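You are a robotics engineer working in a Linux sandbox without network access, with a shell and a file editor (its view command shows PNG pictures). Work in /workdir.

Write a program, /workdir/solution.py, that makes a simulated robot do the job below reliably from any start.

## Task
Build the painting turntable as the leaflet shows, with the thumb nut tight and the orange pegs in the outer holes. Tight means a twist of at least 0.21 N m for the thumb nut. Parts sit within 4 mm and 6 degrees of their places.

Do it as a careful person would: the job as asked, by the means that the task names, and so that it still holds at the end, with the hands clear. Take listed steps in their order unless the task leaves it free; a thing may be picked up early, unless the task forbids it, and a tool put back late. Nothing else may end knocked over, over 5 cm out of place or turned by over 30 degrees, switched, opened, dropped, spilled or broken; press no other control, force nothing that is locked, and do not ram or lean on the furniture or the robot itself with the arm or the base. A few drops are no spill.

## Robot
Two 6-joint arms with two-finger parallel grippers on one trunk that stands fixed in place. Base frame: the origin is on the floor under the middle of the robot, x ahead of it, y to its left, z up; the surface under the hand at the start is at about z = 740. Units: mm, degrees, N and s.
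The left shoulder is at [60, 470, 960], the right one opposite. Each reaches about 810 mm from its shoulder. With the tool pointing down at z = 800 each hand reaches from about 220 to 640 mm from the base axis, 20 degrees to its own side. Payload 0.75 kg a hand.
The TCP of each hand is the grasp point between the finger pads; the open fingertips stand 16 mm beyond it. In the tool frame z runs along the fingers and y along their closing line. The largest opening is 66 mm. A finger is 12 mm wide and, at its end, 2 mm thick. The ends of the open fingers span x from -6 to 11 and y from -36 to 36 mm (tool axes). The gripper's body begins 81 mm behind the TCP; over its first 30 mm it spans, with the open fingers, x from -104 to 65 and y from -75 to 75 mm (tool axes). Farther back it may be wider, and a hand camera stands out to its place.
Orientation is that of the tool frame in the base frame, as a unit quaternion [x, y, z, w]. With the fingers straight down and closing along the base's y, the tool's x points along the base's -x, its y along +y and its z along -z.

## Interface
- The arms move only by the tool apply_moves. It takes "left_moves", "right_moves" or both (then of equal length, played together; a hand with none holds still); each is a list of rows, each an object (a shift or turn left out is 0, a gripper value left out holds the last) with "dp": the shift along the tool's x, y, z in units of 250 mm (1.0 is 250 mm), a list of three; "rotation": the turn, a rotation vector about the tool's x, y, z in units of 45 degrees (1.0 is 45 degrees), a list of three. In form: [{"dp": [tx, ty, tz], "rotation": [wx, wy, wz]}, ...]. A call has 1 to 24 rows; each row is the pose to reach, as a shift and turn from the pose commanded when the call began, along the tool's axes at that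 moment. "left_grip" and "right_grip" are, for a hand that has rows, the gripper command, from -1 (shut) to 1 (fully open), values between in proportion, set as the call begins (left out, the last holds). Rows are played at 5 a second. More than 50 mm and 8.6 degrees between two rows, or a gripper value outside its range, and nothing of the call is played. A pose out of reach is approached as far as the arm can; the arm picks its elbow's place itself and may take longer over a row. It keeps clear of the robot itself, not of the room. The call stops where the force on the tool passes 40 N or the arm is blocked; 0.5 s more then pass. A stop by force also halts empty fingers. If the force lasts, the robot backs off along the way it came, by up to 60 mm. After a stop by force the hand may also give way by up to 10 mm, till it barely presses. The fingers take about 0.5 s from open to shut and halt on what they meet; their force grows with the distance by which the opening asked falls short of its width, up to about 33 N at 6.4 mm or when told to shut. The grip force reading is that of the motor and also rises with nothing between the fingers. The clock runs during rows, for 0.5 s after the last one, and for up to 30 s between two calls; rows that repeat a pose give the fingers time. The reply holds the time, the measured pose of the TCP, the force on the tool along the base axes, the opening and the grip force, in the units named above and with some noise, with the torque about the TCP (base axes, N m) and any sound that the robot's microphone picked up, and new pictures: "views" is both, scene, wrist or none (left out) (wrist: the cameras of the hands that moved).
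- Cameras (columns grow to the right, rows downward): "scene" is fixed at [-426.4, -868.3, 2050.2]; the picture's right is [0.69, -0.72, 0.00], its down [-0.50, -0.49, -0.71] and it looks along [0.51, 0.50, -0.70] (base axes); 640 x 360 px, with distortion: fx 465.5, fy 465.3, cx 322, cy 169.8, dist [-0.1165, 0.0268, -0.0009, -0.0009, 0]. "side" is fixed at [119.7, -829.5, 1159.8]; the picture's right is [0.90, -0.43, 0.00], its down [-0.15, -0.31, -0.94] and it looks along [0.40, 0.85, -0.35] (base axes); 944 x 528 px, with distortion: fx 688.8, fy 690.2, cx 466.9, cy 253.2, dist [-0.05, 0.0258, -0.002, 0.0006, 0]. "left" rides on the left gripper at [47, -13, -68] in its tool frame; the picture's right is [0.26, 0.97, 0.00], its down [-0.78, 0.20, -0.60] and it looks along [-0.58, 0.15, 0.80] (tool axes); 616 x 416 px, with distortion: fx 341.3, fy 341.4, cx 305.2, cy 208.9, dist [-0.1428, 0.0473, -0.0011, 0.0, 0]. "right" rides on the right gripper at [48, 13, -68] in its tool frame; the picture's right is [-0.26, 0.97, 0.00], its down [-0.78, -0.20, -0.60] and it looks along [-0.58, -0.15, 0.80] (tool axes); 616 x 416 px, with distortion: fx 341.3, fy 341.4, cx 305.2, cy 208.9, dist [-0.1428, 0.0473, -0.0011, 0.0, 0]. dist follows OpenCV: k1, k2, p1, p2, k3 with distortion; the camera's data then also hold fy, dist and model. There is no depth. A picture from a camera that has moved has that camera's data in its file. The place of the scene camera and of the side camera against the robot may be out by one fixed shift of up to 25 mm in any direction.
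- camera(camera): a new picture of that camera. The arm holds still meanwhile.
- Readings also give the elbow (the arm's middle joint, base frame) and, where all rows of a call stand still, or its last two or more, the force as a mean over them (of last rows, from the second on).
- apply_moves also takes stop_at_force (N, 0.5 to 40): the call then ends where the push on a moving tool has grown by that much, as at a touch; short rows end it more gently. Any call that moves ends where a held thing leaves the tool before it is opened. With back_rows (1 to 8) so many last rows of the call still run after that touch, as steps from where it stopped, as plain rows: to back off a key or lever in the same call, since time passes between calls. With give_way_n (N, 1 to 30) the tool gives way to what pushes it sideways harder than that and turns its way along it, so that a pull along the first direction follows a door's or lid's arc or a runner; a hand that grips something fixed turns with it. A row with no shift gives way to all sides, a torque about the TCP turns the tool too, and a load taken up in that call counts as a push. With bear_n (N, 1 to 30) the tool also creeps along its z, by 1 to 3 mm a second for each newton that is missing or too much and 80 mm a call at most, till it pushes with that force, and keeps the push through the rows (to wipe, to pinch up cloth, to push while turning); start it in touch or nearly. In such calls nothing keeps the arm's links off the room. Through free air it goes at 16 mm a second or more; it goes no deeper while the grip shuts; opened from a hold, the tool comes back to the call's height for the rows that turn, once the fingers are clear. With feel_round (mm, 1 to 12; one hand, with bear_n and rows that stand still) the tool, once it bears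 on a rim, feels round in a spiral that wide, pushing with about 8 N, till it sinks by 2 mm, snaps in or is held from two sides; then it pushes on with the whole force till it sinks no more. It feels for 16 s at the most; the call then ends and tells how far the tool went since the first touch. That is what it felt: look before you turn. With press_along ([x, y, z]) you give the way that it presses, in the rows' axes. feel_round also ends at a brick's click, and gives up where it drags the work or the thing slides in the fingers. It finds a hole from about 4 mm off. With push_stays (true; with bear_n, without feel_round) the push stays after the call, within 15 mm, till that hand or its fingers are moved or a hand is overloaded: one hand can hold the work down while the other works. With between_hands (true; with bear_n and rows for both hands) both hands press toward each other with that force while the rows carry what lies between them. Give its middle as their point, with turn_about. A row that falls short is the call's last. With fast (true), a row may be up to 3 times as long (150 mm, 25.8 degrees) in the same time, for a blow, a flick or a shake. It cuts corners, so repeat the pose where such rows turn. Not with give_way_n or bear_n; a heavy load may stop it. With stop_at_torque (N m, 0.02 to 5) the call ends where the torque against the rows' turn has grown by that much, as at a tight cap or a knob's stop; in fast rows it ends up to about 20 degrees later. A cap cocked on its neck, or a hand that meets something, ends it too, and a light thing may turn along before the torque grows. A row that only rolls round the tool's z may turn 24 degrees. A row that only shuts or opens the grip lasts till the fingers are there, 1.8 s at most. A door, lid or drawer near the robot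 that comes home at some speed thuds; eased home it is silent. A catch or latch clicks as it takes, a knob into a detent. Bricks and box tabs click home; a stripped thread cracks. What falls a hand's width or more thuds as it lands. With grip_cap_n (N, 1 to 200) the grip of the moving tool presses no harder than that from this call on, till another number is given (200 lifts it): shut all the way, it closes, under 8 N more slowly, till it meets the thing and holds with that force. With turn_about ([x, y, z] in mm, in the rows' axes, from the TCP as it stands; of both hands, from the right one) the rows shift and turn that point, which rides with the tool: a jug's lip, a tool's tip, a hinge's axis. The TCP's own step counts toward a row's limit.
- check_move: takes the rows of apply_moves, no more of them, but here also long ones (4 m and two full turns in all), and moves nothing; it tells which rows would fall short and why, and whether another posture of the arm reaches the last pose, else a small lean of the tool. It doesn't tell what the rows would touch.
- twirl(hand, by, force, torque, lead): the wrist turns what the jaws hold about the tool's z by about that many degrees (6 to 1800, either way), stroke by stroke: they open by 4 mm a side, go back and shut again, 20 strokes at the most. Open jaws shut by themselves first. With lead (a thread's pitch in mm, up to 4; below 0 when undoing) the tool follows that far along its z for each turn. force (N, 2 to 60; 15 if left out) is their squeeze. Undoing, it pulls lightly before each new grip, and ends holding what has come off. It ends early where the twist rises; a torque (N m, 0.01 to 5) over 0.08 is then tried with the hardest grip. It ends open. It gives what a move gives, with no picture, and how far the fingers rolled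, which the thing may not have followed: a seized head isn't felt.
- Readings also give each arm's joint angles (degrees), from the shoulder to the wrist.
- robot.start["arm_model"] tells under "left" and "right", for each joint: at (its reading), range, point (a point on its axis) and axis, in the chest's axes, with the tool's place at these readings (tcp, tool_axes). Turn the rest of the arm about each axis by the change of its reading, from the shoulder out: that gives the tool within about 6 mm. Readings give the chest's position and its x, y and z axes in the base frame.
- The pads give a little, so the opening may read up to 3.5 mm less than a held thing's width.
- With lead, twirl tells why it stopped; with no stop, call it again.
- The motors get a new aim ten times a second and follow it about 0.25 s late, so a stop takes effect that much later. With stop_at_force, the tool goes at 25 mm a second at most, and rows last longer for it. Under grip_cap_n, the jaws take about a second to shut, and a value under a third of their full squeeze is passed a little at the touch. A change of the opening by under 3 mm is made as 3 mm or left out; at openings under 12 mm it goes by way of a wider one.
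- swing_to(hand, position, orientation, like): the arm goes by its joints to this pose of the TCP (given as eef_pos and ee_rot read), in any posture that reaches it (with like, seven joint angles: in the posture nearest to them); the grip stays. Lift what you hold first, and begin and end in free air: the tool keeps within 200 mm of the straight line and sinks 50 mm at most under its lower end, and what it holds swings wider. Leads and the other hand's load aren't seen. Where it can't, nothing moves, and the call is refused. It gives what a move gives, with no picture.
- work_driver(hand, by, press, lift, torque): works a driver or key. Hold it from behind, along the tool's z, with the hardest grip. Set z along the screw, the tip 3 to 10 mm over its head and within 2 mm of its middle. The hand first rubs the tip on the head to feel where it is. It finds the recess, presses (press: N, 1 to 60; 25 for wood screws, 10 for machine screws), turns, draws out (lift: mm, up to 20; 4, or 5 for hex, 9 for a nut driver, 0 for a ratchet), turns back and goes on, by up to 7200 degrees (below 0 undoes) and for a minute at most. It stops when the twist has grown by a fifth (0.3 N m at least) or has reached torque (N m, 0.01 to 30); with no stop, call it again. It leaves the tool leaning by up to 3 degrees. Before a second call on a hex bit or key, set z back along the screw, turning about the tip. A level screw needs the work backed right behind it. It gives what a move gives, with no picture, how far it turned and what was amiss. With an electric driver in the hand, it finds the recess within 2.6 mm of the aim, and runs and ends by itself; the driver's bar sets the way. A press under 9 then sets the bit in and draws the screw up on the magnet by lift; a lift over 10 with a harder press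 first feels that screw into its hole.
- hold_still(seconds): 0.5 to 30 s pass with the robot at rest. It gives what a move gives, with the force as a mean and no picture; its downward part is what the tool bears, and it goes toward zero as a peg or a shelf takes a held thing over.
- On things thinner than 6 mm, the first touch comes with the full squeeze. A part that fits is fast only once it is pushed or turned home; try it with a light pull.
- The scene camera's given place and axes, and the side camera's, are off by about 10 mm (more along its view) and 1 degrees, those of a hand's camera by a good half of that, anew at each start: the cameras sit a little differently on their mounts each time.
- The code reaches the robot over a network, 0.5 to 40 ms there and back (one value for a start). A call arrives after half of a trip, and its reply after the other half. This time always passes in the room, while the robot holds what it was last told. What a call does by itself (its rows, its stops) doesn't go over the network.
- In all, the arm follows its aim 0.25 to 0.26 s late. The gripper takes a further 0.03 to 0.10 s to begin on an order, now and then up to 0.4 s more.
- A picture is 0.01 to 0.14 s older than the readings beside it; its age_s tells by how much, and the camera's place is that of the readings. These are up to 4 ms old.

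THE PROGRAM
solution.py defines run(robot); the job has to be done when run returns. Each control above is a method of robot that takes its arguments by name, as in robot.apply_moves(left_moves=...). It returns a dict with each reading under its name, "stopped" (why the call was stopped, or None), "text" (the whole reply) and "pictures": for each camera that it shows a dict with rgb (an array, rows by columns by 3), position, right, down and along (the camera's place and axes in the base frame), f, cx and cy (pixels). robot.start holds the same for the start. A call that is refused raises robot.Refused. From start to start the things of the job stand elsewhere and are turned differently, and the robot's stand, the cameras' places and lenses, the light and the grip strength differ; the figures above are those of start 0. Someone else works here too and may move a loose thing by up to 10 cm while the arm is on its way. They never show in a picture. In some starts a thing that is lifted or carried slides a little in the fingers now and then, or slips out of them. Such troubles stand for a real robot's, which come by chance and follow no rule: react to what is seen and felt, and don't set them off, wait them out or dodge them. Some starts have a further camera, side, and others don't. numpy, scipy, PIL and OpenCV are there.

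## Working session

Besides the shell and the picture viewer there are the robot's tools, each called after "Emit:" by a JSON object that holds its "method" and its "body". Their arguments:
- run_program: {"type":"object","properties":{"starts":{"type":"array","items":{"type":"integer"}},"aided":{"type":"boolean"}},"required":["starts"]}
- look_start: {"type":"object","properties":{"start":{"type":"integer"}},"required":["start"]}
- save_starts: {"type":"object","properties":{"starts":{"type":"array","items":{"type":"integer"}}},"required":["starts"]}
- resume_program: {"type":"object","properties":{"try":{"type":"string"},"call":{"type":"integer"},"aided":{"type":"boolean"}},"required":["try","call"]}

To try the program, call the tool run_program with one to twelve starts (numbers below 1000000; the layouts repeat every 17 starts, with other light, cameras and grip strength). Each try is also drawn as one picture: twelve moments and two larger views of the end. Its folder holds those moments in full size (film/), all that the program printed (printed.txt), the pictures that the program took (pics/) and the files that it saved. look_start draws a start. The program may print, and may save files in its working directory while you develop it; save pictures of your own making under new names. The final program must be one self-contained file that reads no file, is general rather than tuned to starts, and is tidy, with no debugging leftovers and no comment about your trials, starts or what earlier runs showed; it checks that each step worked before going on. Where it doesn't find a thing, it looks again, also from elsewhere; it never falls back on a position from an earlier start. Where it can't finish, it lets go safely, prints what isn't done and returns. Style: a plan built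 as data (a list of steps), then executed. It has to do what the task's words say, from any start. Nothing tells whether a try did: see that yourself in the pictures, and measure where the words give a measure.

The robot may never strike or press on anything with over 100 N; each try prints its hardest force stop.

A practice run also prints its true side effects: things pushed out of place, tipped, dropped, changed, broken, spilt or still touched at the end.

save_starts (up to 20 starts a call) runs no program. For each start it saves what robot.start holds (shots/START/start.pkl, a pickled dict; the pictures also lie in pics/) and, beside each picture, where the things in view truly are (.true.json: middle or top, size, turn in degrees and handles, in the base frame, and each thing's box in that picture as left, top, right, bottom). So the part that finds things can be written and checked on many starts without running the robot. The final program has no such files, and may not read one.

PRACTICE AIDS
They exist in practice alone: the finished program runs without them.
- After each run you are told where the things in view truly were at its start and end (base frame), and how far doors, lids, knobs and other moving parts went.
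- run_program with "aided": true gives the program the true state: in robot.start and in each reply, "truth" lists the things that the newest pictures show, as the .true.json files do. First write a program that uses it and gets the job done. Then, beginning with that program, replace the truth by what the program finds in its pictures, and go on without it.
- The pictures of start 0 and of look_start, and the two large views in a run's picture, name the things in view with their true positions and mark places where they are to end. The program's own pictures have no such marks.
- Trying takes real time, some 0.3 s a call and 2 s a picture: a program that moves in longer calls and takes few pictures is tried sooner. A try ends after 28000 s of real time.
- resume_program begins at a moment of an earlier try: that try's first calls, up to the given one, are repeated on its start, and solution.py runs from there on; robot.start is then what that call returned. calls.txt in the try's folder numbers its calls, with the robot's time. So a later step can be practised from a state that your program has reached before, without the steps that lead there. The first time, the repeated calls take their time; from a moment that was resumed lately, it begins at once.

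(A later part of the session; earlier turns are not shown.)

View /workdir/tmp/a.png

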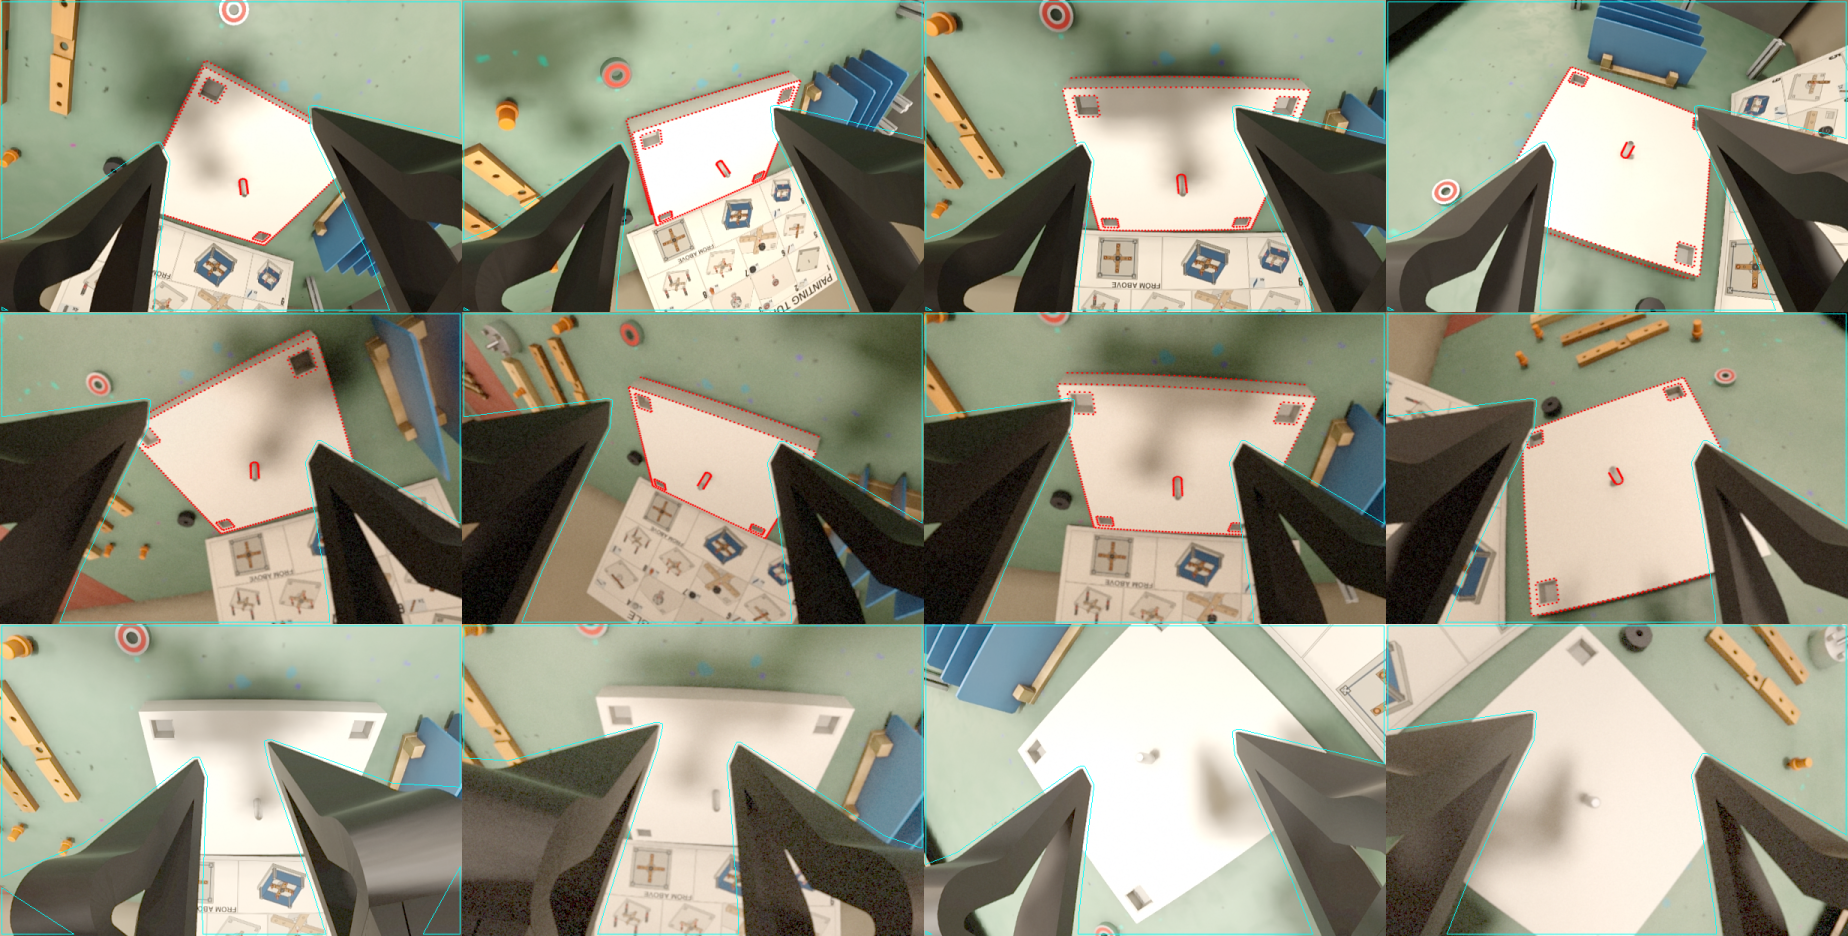

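```bash
cd /workdir && ls && ls src dev tmp && cat src/a_geometry.py src/b_arm.py
```

```text
build.py
dev
pics
runs
shots
solution.py
src
start0
tmp
dev:
__pycache__
camu.py
dbg.py
fit0.py
fit1.py
fit2.py
fit2b.py
kin.py
met.py
mont.py
probe.py
sol.py

src:
a_geometry.py
b_arm.py
c_shapes.py
d_picture.py
e_calibration.py

tmp:
a.png
b.png
b1.png
c.png
c1.py
c2.py
c3.py
cal3.pkl
cal_17.pkl
cal_20.pkl
cal_31.pkl
f1.py
f2.py
fit0.pkl
fit1.pkl
g1.py
t1.py
v1.py
"""Builds the painting turntable with two arms and their hand cameras.

The hands first calibrate themselves on the white base. The base is then drawn
into the reach of both arms, each part is found, taken, measured in the hand and
set in its place in the leaflet's order, and the finished turntable is slid back.
Lengths are in mm, angles in degrees and poses are 4 x 4 matrices.
"""
import itertools
from dataclasses import dataclass

import cv2
import numpy as np
from scipy.spatial import ConvexHull
from scipy.spatial.transform import Rotation

TABLE = 740.0
UP = np.array([0.0, 0.0, 1.0])
norm = np.linalg.norm
inv = np.linalg.inv


class Trouble(Exception):
    """A step has not worked."""


# ---------------------------------------------------------------- geometry

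def shift(x=0.0, y=0.0, z=0.0):
    pose = np.eye(4)
    pose[:3, 3] = x, y, z
    return pose


def turn(axis, degrees):
    """A turn about the x, y or z axis."""
    i, j = {'x': (1, 2), 'y': (2, 0), 'z': (0, 1)}[axis]
    c, s = np.cos(np.radians(degrees)), np.sin(np.radians(degrees))
    pose = np.eye(4)
    pose[i, i], pose[i, j], pose[j, i], pose[j, j] = c, -s, s, c
    return pose


def motion(step):
    """The pose of a shift and a rotation vector, six numbers."""
    pose = shift(*step[:3])
    pose[:3, :3] = cv2.Rodrigues(np.radians(np.asarray(step[3:6], float)))[0]
    return pose


def step_of(pose):
    """The inverse of motion."""
    return np.r_[pose[:3, 3], Rotation.from_matrix(pose[:3, :3]).as_rotvec(degrees=True)]


def put(pose, points):
    return np.asarray(points, float) @ pose[:3, :3].T + pose[:3, 3]


def at(pose):
    return pose[:3, 3]


def unit(vectors):
    vectors = np.asarray(vectors, float)
    return vectors / np.maximum(norm(vectors, axis=-1, keepdims=True), 1e-9)


def bearing_of(vector):
    return np.degrees(np.arctan2(vector[1], vector[0]))


def yaw_of(pose):
    return bearing_of(pose[:3, 0])


def lean_of(pose):
    return np.degrees(np.arccos(np.clip(pose[2, 2], -1, 1)))


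def wrap(degrees, period=360.0):
    return (degrees + period / 2) % period - period / 2


def lifted(pose, height):
    return shift(z=height) @ pose


def between(start, end, share):
    """The pose that lies this share of the straight way from start to end."""
    return start @ motion(step_of(inv(start) @ end) * share)


def spread(half, step):
    """Values from -half to half, through 0, about a step apart."""
    count = int(np.ceil(half / step - 1e-9))
    return np.linspace(-half, half, 2 * count + 1)


DOWN = turn('y', 180)


# ---------------------------------------------------------------- the arms

UPPER_ARM = np.array([59.55, 0.0, 300.0])
FOREARM, HAND = 300.0, 199.75
JOINT_LOW = np.array([-170.0, -95.0, 29.0, -150.0, 16.0, -169.0])
JOINT_HIGH = np.array([170.0, 66.5, 168.0, 150.0, 120.0, 169.0])
STIFFNESS = np.array([0.75, 4.6, 4.0, 0.25, 1.5, 0.2])    # N m per degree
FRICTION = np.array([0.15, 0.75, 0.35, 0.2, 0.35, 0.25])  # degrees that a joint trails
SAG = np.array([0.0, 0.5, 0.0, 0.0, 0.2, 0.0])
WIDEST = 66.0


class Arm:
    """One arm: its kinematics, its calibration and its moves.

    Joint angles are kept as the motors read them; poses are true ones, that is
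    with the calibrated offsets of the joints applied.
    """

    def __init__(self, robot, side):
        self.robot, self.side = robot, side
        start = robot.start
        self.shoulder = np.add(start['chest position'], start['arm_model'][side]['point'][1])
        self.sign = 1 if side == 'left' else -1
        self.offsets = np.zeros(6)
        self.read(start)
        self.command = self.joints.copy()
        self.trail = np.zeros(6)
        self.heading = np.zeros(6)
        self.mount = inv(self.chain(self.joints)[-1]) @ camera_pose(start['pictures'][side])

    def chain(self, joints):
        """The frames of the shoulder, the elbow, the wrist and the tool."""
        shoulder = shift(*self.shoulder) @ turn('z', joints[0]) @ turn('y', joints[1])
        elbow = shoulder @ shift(*UPPER_ARM) @ turn('y', joints[2])
        wrist = elbow @ shift(z=FOREARM) @ turn('z', joints[3]) @ turn('y', joints[4])
        return shoulder, elbow, wrist, wrist @ shift(z=HAND) @ turn('z', joints[5])

    def solve(self, pose):
        """The joint angles of a tool pose, elbow up; None where it is too far."""
        wrist = at(pose) - pose[:3, 2] * HAND - self.shoulder
        upper, crook = norm(UPPER_ARM), np.arctan2(UPPER_ARM[0], UPPER_ARM[2])
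        cosine = (wrist @ wrist - upper ** 2 - FOREARM ** 2) / (2 * upper * FOREARM)
        if cosine > 1:
            return None
        bend = np.arccos(cosine)
        rise = np.arctan2(norm(wrist[:2]), wrist[2])
        rise -= np.arctan2(FOREARM * np.sin(bend), upper + FOREARM * np.cos(bend))
        waist = bearing_of(wrist)
        rest = (turn('z', waist) @ turn('y', np.degrees(rise + bend))).T @ pose
        return np.array([waist, np.degrees(rise - crook), np.degrees(bend + crook),
                         bearing_of(rest[:2, 2]), lean_of(rest),
                         bearing_of([-rest[2, 0], rest[2, 1]])])

    def pose_at(self, joints):
        return self.chain(joints + self.offsets)[-1]

    def joints_for(self, pose, slack=0.0):
        """The motor angles of a true pose; None outside the working range."""
        joints = self.solve(pose)
        if joints is None:
            return None
        joints = joints - self.offsets
        inside = np.all(joints >= JOINT_LOW - slack) and np.all(joints <= JOINT_HIGH + slack)
        return joints if inside else None

    @property
    def pose(self):
        return self.pose_at(self.joints)

    def read(self, reply):
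        pose = shift(*reply[self.side + '_eef_pos'])
        pose[:3, :3] = Rotation.from_quat(reply[self.side + '_ee_rot']).as_matrix()
        self.joints = self.solve(pose)
        self.width = reply[self.side + '_gripper_width']
        self.force = np.array(reply.get(self.side + '_mean force', reply[self.side + '_force']))
        self.reply = reply

    def play(self, commands, **options):
        """Sends joint commands as rows of tool poses."""
        for first in range(0, len(commands), 24):
            part = commands[first:first + 24]
            back = inv(self.chain(self.command)[-1])
            steps = [step_of(back @ self.chain(joints)[-1]) for joints in part]
            rows = [{'dp': list(s[:3] / 250), 'rotation': list(s[3:] / 45)} for s in steps]
            extra = options if first + 24 >= len(commands) else {}
            self.read(self.robot.apply_moves(**{self.side + '_moves': rows}, **extra))
            self.command = part[-1]
            if self.reply['stopped'] or any('out of reach' in key for key in self.reply):
                self.command, self.trail = self.joints.copy(), np.zeros(6)
                raise Trouble('the %s arm was stopped' % self.side)

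    def rows_to(self, start, end, pace):
        """Joint commands from start to end, no more than pace mm apart."""
        for count in itertools.count(1):
            rows = np.linspace(start, end, count + 1)
            poses = [self.chain(joints)[-1] for joints in rows]
            steps = np.array([step_of(inv(a) @ b) for a, b in zip(poses, poses[1:])])
            if (norm(steps[:, :3], axis=1).max() <= pace
                    and norm(steps[:, 3:], axis=1).max() <= min(8.0, pace / 4)):
                return list(rows[1:])

    def follow(self, waypoints, pace=42.0, rest=0, **options):
        """Goes through joint waypoints, leading each joint by what it trails."""
        rows, last, goal = [], self.command, self.joints
        for joints in waypoints:
            moving = np.abs(joints - goal) > 0.25
            self.heading = np.where(moving, np.sign(joints - goal), self.heading)
            self.trail = np.where(moving, self.heading * FRICTION - SAG, self.trail)
            rows += self.rows_to(last, joints + self.trail, pace)
            last, goal = rows[-1], joints
        self.play(rows + [last] * rest, **options)

    def grip(self, width, **options):
        options[self.side + '_grip'] = float(np.clip(2 * width / WIDEST - 1, -1, 1))
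        self.play([self.command] * 2, **options)

    def look(self):
        self.play([self.command], views='wrist')
        return Picture(self)
```

```bash
cd /workdir && cat src/c_shapes.py src/d_picture.py
```

```text
# ---------------------------------------------------------------- shapes

MOST_FACES = 18


def solid(corners):
    """The face planes of a convex body, padded to one length."""
    planes = np.unique(ConvexHull(corners).equations.round(5), axis=0)
    return planes[np.arange(MOST_FACES) % len(planes)]


def cuboid(xs, ys, zs):
    return np.array(list(itertools.product(xs, ys, zs)), float)


def ring(radius, z, count, x=0.0, y=0.0):
    angles = np.arange(count) * 2 * np.pi / count
    return np.c_[x + radius * np.cos(angles), y + radius * np.sin(angles), np.full(count, z)]


def distance_to(solids, points):
    """For each point, about how far it lies outside the nearest of the solids."""
    return (solids[..., :3] @ points.T + solids[..., 3:]).max(1).min(0)


class Shape:
    """A rigid thing: convex solids, edges that a camera sees, and coloured spots."""

    def __init__(self, colour=None, spacing=2.0):
        self.colour, self.spacing = colour, spacing
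        self.solids = np.zeros((0, MOST_FACES, 4))
        self.skin = np.zeros((0, 3))
        self.edges = np.zeros((0, 7))
        self.spots = np.zeros((0, 3))
        self.drums = []

    def body(self, corners):
        self.solids = np.r_[self.solids, [solid(corners)]]
        self.skin = np.r_[self.skin, corners]

    def samples(self, a, b, weight):
        a, b = np.array(a, float), np.array(b, float)
        count = max(1, round(norm(b - a) / self.spacing))
        points = a + (b - a) * (np.arange(count)[:, None] + 0.5) / count
        return np.c_[points, np.tile(np.r_[unit(b - a), weight], (count, 1))]

    def line(self, a, b, weight=1.0):
        self.edges = np.r_[self.edges, self.samples(a, b, weight)]

    def loop(self, corners, weight=1.0):
        for a, b in zip(corners, np.roll(corners, -1, 0)):
            self.line(a, b, weight)

    def rectangle(self, xs, ys, z, weight=1.0):
        self.loop(cuboid(xs, ys, [z])[[0, 1, 3, 2]], weight)

    def circle(self, radius, z, x=0.0, y=0.0, weight=1.0):
        count = max(10, round(2 * np.pi * radius / self.spacing))
        tangents = np.cross(UP, ring(1, 0, count))
        self.edges = np.r_[self.edges, np.c_[ring(radius, z, count, x, y), tangents,
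                                             np.full(count, weight)]]

    def block(self, xs, ys, zs, top=1.0, sides=0.5, bottom=0.5):
        self.body(cuboid(xs, ys, zs))
        self.rectangle(xs, ys, zs[1], top)
        self.rectangle(xs, ys, zs[0], bottom)
        for x, y in itertools.product(xs, ys):
            self.line((x, y, zs[0]), (x, y, zs[1]), sides)

    def drum(self, radius, zs, top=1.0, sides=1.0, bottom=1.0):
        self.body(np.r_[ring(radius, zs[0], 16), ring(radius, zs[1], 16)])
        self.circle(radius, zs[1], weight=top)
        self.circle(radius, zs[0], weight=bottom)
        self.drums.append((radius, zs, sides))

    def paint(self, *points):
        self.spots = np.vstack([self.spots, *points])

    def outline(self, eye):
        """The edge samples as seen from the eye: point, direction and weight."""
        edges = [self.edges]
        for radius, zs, weight in self.drums:
            if norm(eye[:2]) > 1.5 * radius:
                half = np.degrees(np.arccos(radius / norm(eye[:2])))
                for angle in bearing_of(eye) + np.array([half, -half]):
                    ends = put(turn('z', angle), cuboid([radius], [0], zs))
                    edges.append(self.samples(*ends, weight))
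        edges = np.vstack(edges)
        return edges[edges[:, 6] > 0]

    def solids_at(self, pose):
        return self.solids @ inv(pose)

    def points_at(self, pose):
        return put(pose, np.r_[self.skin, self.edges[:, :3]])


BASE_HEIGHT, SOCKETS, PIN_HEIGHT = 24.0, 100.0, 29.0
HUB_BODY, HUB_HEIGHT = 22.0, 48.0
ARM_HEIGHT, OUTER_HOLE = 12.0, 72.0
PEG_PIN, PEG_COLLAR, PEG_HEIGHT = 10.0, 16.0, 33.0
NUT_HEIGHT = 14.0
POST_HEIGHT = 96.0
PANEL_HALF, PANEL_HEIGHT = 94.0, 80.0
STRIP_HEIGHT = 17.0


def base_shape():
    """Its origin is the middle of the top face; the other parts' is at the bottom."""
    shape = Shape(spacing=5.0)
    shape.block((-120, 120), (-120, 120), (-BASE_HEIGHT, 0), sides=0, bottom=0.2)
    for x, y in itertools.product((-SOCKETS, SOCKETS), repeat=2):
        shape.rectangle((x - 12, x + 12), (y - 12, y + 12), 0)
    shape.spacing = 2.0
    shape.drum(4.9, (0, PIN_HEIGHT - 3), top=0, bottom=0.5)
    return shape


def bearing_shape():
    shape = Shape('red')
    shape.drum(15, (0, 9), top=0.5, sides=0.2, bottom=0.2)
    shape.circle(12.5, 9)
    shape.circle(8, 9)
    shape.paint(ring(10.3, 9, 20))
    return shape


def hub_shape():
    shape = Shape('grey', 2.5)
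    shape.drum(29, (0, HUB_BODY), sides=0.2, bottom=0.2)
    shape.spacing = 2.0
    shape.drum(4, (HUB_BODY, HUB_HEIGHT), top=0.3, sides=0.7, bottom=0.5)
    for x, y in itertools.product((-16, 16), repeat=2):
        shape.block((x - 4, x + 4), (y - 4, y + 4), (HUB_BODY, HUB_BODY + 8), 0.6, 0.6, 0.6)
    shape.paint(ring(26, HUB_BODY, 20), ring(12, HUB_BODY, 8))
    return shape


def cross_arm_shape():
    """With its notch up."""
    shape = Shape('wood', 3.0)
    for sign in (-1, 1):
        xs = sorted((sign * 11.3, sign * 85))
        shape.block(xs, (-11, 11), (0, ARM_HEIGHT), top=0, sides=0.4, bottom=0)
        shape.line((sign * 11.3, -11, ARM_HEIGHT), (sign * 11.3, 11, ARM_HEIGHT), 0.6)
        for z in (0, ARM_HEIGHT):
            shape.line((sign * 85, -11, z), (sign * 85, 11, z))
            shape.circle(3.6, z, sign * 46, weight=0.8)
            shape.circle(3.6, z, sign * OUTER_HOLE, weight=0.8)
            shape.paint(cuboid(sign * np.array([18, 28, 36, 55, 63, 81]), (-7, 7), [z]))
        shape.line((-85, sign * 11, 0), (85, sign * 11, 0))
        for y in (-11, 11):
            shape.line((xs[0], y, ARM_HEIGHT), (xs[1], y, ARM_HEIGHT))
    shape.block((-11.3, 11.3), (-11, 11), (0, 6), top=0.4, sides=0, bottom=0)
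    shape.circle(4.6, 0)
    shape.circle(4.6, 6, weight=0.6)
    return shape


def nut_shape():
    shape = Shape('black')
    shape.drum(15, (0, NUT_HEIGHT), top=0.8)
    shape.circle(4.2, NUT_HEIGHT, weight=0.4)
    shape.circle(4.2, 0, weight=0.4)
    shape.paint(ring(11, NUT_HEIGHT, 14), ring(11, 0, 14), ring(15, NUT_HEIGHT / 2, 14))
    return shape


def peg_shape():
    shape = Shape('orange', 1.5)
    shape.drum(2.9, (0, PEG_PIN), top=0, sides=0.7, bottom=0.3)
    shape.drum(9, (PEG_PIN, PEG_COLLAR), top=0.7)
    shape.drum(6.5, (PEG_COLLAR, PEG_HEIGHT), bottom=0.3)
    shape.paint(ring(4, PEG_HEIGHT, 6), ring(9, 13, 10), ring(7.7, PEG_COLLAR, 8),
                ring(6.5, 21, 8), ring(6.5, 29, 8))
    return shape


def strip_shape():
    shape = Shape('wood', 4.0)
    shape.block((-95, 95), (-20, 20), (0, STRIP_HEIGHT))
    for x in (-67.5, -22.5, 22.5, 67.5):
        shape.circle(3.6, STRIP_HEIGHT, x, weight=0.5)
    shape.paint(cuboid(np.linspace(-88, 88, 9), (-15, 15), [STRIP_HEIGHT]))
    return shape


def post_shape():
    shape = Shape('grey', 1.8)
    shape.body(cuboid((-10, 10), (-10, 10), (0, POST_HEIGHT)))
    side = [(10, -10, 0), (10, -2.3, 0), (5, -2.3, 0), (5, 2.3, 0), (10, 2.3, 0)]
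    section = np.vstack([put(turn('z', angle), side) for angle in (0, 90, 180, 270)])
    shape.loop(section + UP * POST_HEIGHT)
    shape.loop(section, 0.6)
    shape.spacing = 5.0
    for x, y, _ in section[np.abs(section).max(1) > 9]:
        shape.line((x, y, 0), (x, y, POST_HEIGHT), 0.7)
    shape.paint(*[cuboid((-r, r), (-r, r), (0, POST_HEIGHT)) for r in (2, 5, 8)])
    return shape


def panel_shape():
    shape = Shape('blue', 4.0)
    shape.body(cuboid((-PANEL_HALF, PANEL_HALF), (-1.5, 1.5), (0, PANEL_HEIGHT)))
    for y in (-1.5, 1.5):
        for z, weight in ((0, 0.5), (PANEL_HEIGHT, 1.0)):
            shape.line((4 - PANEL_HALF, y, z), (PANEL_HALF - 4, y, z), weight)
        for x in (-PANEL_HALF, PANEL_HALF):
            shape.line((x, y, 4), (x, y, PANEL_HEIGHT - 4))
    shape.paint(cuboid(np.linspace(-88, 88, 9), (-1.5, 1.5), (20, 50, 75)))
    return shape


def finger_pieces(width, side):
    """The corners of the convex pieces of one finger, in the tool's axes."""
    sections = [((-2.5, 7.5), (-0.2, 1.3), 15.8), ((-10, 11.9), (1.8, 10.4), -5),
                ((-21, 18), (4.5, 23.5), -34), ((-30, 28), (6, 30), -50),
                ((-22, 22), (6, 30), -76)]
    slices = [cuboid(xs, side * (np.array(ys) + width / 2), [z]) for xs, ys, z in sections]
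    return [np.r_[a, b] for a, b in zip(slices, slices[1:])]


def fingertips_shape(width):
    shape = Shape(spacing=1.2)
    for side in (-1, 1):
        outline = np.array([(-13.4, 2.9, -15), (-2.4, -0.2, 15.8), (7.5, -0.2, 15.8),
                            (7.5, 1.2, 15.8), (11.7, 10.3, -5)])
        outline[:, 1] = side * (outline[:, 1] + width / 2)
        for a, b, weight in zip(outline, outline[1:], (0.3, 2.0, 0.0, 0.6)):
            shape.line(a, b, weight)
    return shape


def hand_shape(width):
    """The fingers, the rail, both camera housings and the wrist."""
    shape = Shape(spacing=7.0)
    pieces = finger_pieces(width, -1) + finger_pieces(width, 1)
    pieces += [cuboid((-24, 24), (-77, 77), (-100, -76)), cuboid((20, 65), (-24, 24), (-95, -72)),
               cuboid((-118, -40), (-26, 26), (-140, -97)), cuboid((-40, 40), (-40, 40), (-230, -100))]
    for corners in pieces:
        shape.body(corners)
        for i, j in itertools.combinations(range(8), 2):
            if np.sum(np.abs(corners[i] - corners[j]) > 1e-6) == 1:
                shape.line(corners[i], corners[j])
    return shape


BASE, BEARING, HUB, CROSS_ARM = base_shape(), bearing_shape(), hub_shape(), cross_arm_shape()
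NUT, PEG, STRIP, POST, PANEL = nut_shape(), peg_shape(), strip_shape(), post_shape(), panel_shape()
NO_SOLIDS = np.zeros((0, MOST_FACES, 4))


# ---------------------------------------------------------------- pictures

COLOUR_MIX = np.array([[0.33, 0.34, 0.33], [0.8, -0.8, 0.0], [0.0, -0.6, 0.6]], np.float32)


def camera_pose(picture):
    u, _, v = np.linalg.svd(np.array([picture['right'], picture['down'], picture['along']]).T)
    pose = shift(*picture['position'])
    pose[:3, :3] = u @ v
    return pose


def sample(image, pixels):
    """The image at these pixels, given as rows by columns by 2; 0 outside it."""
    pixels = np.asarray(pixels, np.float32)
    return cv2.remap(image, pixels[..., 0], pixels[..., 1], cv2.INTER_LINEAR)


def ramp(values, low, high):
    return np.clip((values - low) / (high - low), 0, 1)


class Picture:
    """A picture of a hand camera, with the arm's state when it was taken."""

    def __init__(self, arm):
        data = arm.reply['pictures'][arm.side]
        self.arm, self.joints, self.width = arm, arm.joints.copy(), arm.width
        self.rgb = np.ascontiguousarray(data['rgb'])
        self.focal = np.array([data['f'], data.get('fy', data['f'])])
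        self.centre = np.array([data['cx'], data['cy']])
        self.distortion = data.get('dist', np.zeros(5))
        self.place()

    def place(self, hide_fingers=True):
        """Sets the camera's pose and the fingers' mask from the calibration."""
        self.tool = self.arm.pose_at(self.joints)
        self.pose = self.tool @ self.arm.mount
        self.maps = {}
        free = np.ones(self.rgb.shape[:2], np.uint8)
        if hide_fingers:
            for side in (-1, 1):
                for corners in finger_pieces(self.width, side)[:3]:
                    pixels = self.project(put(self.tool, corners), reach=1.1)
                    cv2.fillConvexPoly(free, cv2.convexHull(pixels.round().astype(np.int32)), 0)
        self.free = cv2.erode(free, np.ones((5, 5)), borderValue=0)

    def project(self, points, reach=2.0):
        local = (points - at(self.pose)) @ self.pose[:3, :3]
        flat = local[..., :2] / np.maximum(local[..., 2:], 3.0)
        x, y = flat[..., 0], flat[..., 1]
        k1, k2, p1, p2, _ = self.distortion
        r = np.minimum(x * x + y * y, reach)
        skew = np.stack([2 * p1 * x * y + p2 * (r + 2 * x * x),
                         2 * p2 * x * y + p1 * (r + 2 * y * y)], -1)
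        flat = flat * (1 + k1 * r + k2 * r * r)[..., None] + skew * (r < reach)[..., None]
        return flat * self.focal + self.centre

    def scale(self, point):
        """Pixels to the mm at this point."""
        return self.focal[0] / max(norm(point - at(self.pose)), 30.0)

    def in_view(self, points):
        return sample(self.free, self.project(points)[None])[0] > 0

    def unblocked(self, points, solids):
        """Whether the camera's ray to each point misses all the solids."""
        if not len(solids):
            return np.ones(len(points), bool)
        eye = at(self.pose)
        outside = (solids[..., :3] @ eye + solids[..., 3] + 0.3)[..., None]
        slope = solids[..., :3] @ (points - eye).T
        share = -outside / np.where(np.abs(slope) < 1e-9, 1e-9, slope)
        enters = np.where(slope < 0, share, 0).max(1)
        leaves = np.where(slope >= 0, share, 1).min(1)
        return ~(enters < np.minimum(leaves, 1)).any(0)

    def cached(self, key, make):
        if key not in self.maps:
            self.maps[key] = make()
        return self.maps[key]

    def forget(self):
        self.maps = {}

    def mixed(self):
        return self.cached('mixed', lambda: cv2.GaussianBlur(
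            self.rgb.astype(np.float32) @ COLOUR_MIX.T, (0, 0), 0.6))

    def grain(self, blur):
        """How clear an edge is at each pixel, times (cos, sin) of twice its direction."""
        def sharp():
            mixed = self.mixed()
            level = 8 * (mixed[..., :1] + 25)
            gx = cv2.Sobel(mixed, -1, 1, 0) / level
            gy = cv2.Sobel(mixed, -1, 0, 1) / level
            total = np.ones(3, np.float32)
            xx, yy, xy = (gx * gx) @ total, (gy * gy) @ total, (gx * gy) @ total
            return np.dstack([xx - yy, 2 * xy]) * (self.free / (xx + yy + 0.05 ** 2))[..., None]

        def wide():
            return cv2.GaussianBlur(self.cached('grain', sharp), (0, 0), blur) * (0.8 + 0.4 * blur)
        return self.cached(('grain', blur), wide)

    def colour(self, name):
        return np.zeros(self.rgb.shape[:2], np.float32)

    def edge_near(self, pixels, normals, reach):
        """How far along each normal the best edge lies, and whether there is one."""
        steps = np.arange(-reach - 1.5, reach + 1.6, 0.5)
        lines = pixels[:, None] + steps[:, None] * normals[:, None]
        along = normals[:, None, ::-1] * (1, -1)
        profile = sum(sample(self.mixed(), lines + k * along) for k in (-1, 0, 1)) / 3
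        change = norm(profile[:, 4:] - profile[:, :-4], axis=2)
        clear = (change / (profile[:, 2:-2, 0] + 25))[:, 1:-1]
        before, here, after = change[:, :-2], change[:, 1:-1], change[:, 2:]
        peak = (here >= before) & (here > after) & (here > 5) & (clear > 0.06)
        peak &= sample(self.free, lines[:, 3:-3]) > 0
        steps = steps[3:-3]
        merit = peak * np.sqrt(np.minimum(clear, 0.6)) * np.exp(-(steps / reach) ** 2)
        best = np.arange(len(pixels)), merit.argmax(1)
        bend = np.minimum(before[best] - 2 * here[best] + after[best], -1e-6)
        return steps[best[1]] + 0.25 * (before[best] - after[best]) / bend, merit[best] > 0


class Sight:
    """What one picture can show of a shape at a pose, and how that shifts with the pose."""

    def __init__(self, picture, shape, pose, others=NO_SOLIDS):
        self.picture, self.shape = picture, shape
        edges = shape.outline(put(inv(pose), at(picture.pose)))
        points = put(pose, np.r_[edges[:, :3], shape.spots])
        seen = picture.unblocked(points, shape.solids_at(pose))
        self.whole = edges[seen[:len(edges)], 6].sum()
        seen &= picture.in_view(points)
        if seen.any():
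            seen[seen] = picture.unblocked(points[seen], others)
        self.edges, self.spots = edges[seen[:len(edges)]], shape.spots[seen[len(edges):]]
        self.weights = self.edges[:, 6]

    def trace(self, points, pose, pivot):
        """The points' pixels, and their change with a small step in the pivot's axes."""
        points = put(pose, points)
        moved = self.picture.project(points + 0.1 * np.r_[[[0, 0, 0]], pivot[:3, :3].T][:, None])
        slopes = (moved[1:] - moved[0]).transpose(1, 2, 0) / 0.1
        turns = np.radians(np.cross(put(inv(pivot), points)[:, None], slopes))
        return moved[0], np.concatenate([slopes, turns], 2)

    def trace_edges(self, pose, pivot):
        pixels, slopes = self.trace(self.edges[:, :3], pose, pivot)
        along = np.einsum('nij,nj->ni', slopes[..., :3], self.edges[:, 3:6] @ (inv(pivot) @ pose)[:3, :3].T)
        return pixels, unit(along[:, ::-1] * (1, -1)), slopes


@dataclass
class Fit:
    pose: np.ndarray
    match: float          # the share of the visible edges that were found where expected
    seen: float           # the share of the edges that the best picture could show
    tint: float           # how well the spots have the shape's colour
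    certainty: np.ndarray  # the information matrix of a step in the pivot's axes

    def good(self, match=0.5, seen=0.2, tint=0.4):
        return self.match >= match and self.seen >= seen and self.tint >= tint


def grid(**halves):
    """Steps on a grid; each named axis has its half range and spacing."""
    axes = [spread(*halves[name]) if name in halves else [0.0]
            for name in ('x', 'y', 'z', 'rx', 'ry', 'rz')]
    return np.array(list(itertools.product(*axes)))


def seek(shape, poses, pictures, steps, fineness, others=NO_SOLIDS, pivot=None):
    """The best of the poses, each tried with all the small steps, and its score."""
    best = -np.inf, poses[0]
    for pose in poses:
        frame = shift(*at(pose)) if pivot is None else pivot
        lines, spots, weight, count = np.zeros(len(steps)), np.zeros(len(steps)), 5.0, 1.0
        for picture in pictures:
            sight = Sight(picture, shape, pose, others)
            if len(sight.edges) < 5:
                continue
            blur = 2.0 ** np.clip(round(np.log2(0.6 * fineness * picture.scale(at(pose)))), 0, 3)
            pixels, normals, slopes = sight.trace_edges(pose, frame)
            wanted = np.c_[normals[:, 0] ** 2 - normals[:, 1] ** 2, 2 * normals.prod(1)]
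            grain = sample(picture.grain(blur), pixels + np.tensordot(steps, slopes, (1, 2)))
            lines += np.minimum((grain * wanted).sum(2), 0.8) @ sight.weights
            weight += sight.weights.sum()
            if len(sight.spots):
                pixels, slopes = sight.trace(sight.spots, pose, frame)
                spots += sample(picture.colour(shape.colour),
                                pixels + np.tensordot(steps, slopes, (1, 2))).sum(1)
                count += len(pixels)
        scores = lines / weight + 0.5 * spots / count
        if scores.max() > best[0]:
            best = scores.max(), frame @ motion(steps[scores.argmax()]) @ inv(frame) @ pose
    return best[1], best[0]


def refine(views, pose, doubt, others=NO_SOLIDS, pivot=None, reach=2.0):
    """Draws a pose onto the edges in the views, which are pairs of picture and shape.

    doubt is how far the pose may be out along and about the pivot's axes; reach is
    how far, in mm, the edges are first looked for.
    """
    pivot = shift(*at(pose)) if pivot is None else pivot
    prior, step, start = np.diag(1 / np.square(doubt)), np.zeros(6), pose
    for share in (1.0, 0.7, 0.5, 0.3, 0.0, 0.0):
        if share in (1.0, 0.3):
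            sights = [Sight(picture, shape, pose, others) for picture, shape in views]
            sights = [sight for sight in sights if len(sight.edges) >= 5]
        if not sights:
            return Fit(start, 0.0, 0.0, 0.0, np.zeros((6, 6)))
        found = []
        for sight in sights:
            pixels, normals, slopes = sight.trace_edges(pose, pivot)
            span = round(max(2.0, share * reach * sight.picture.scale(at(pivot))))
            offsets, there = sight.picture.edge_near(pixels, normals, span)
            found.append(np.c_[np.einsum('ni,nij->nj', normals, slopes), offsets,
                               there * sight.weights, np.full(len(pixels), 0.4 * span)])
        rows, offsets, weights, width = np.split(np.vstack(found), [6, 7, 8], 1)
        change = np.zeros(6)
        for _ in range(4):
            misses = offsets - rows @ change[:, None]
            weighted = rows * weights / (1 + (misses / width) ** 2) ** 2
            certainty = weighted.T @ rows
            change = np.linalg.solve(certainty + prior, weighted.T @ offsets[:, 0] - prior @ step)
        step += change
        pose = pivot @ motion(step) @ inv(pivot) @ start
    tints = [sample(s.picture.colour(s.shape.colour), s.picture.project(put(pose, s.spots))[None])[0]
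             for s in sights if len(s.spots)]
    return Fit(pose, weights[np.abs(misses) < 1.2].sum() / sum(s.weights.sum() for s in sights),
               max(s.weights.sum() / s.whole for s in sights),
               np.concatenate(tints).mean() if tints else 1.0, certainty)
```

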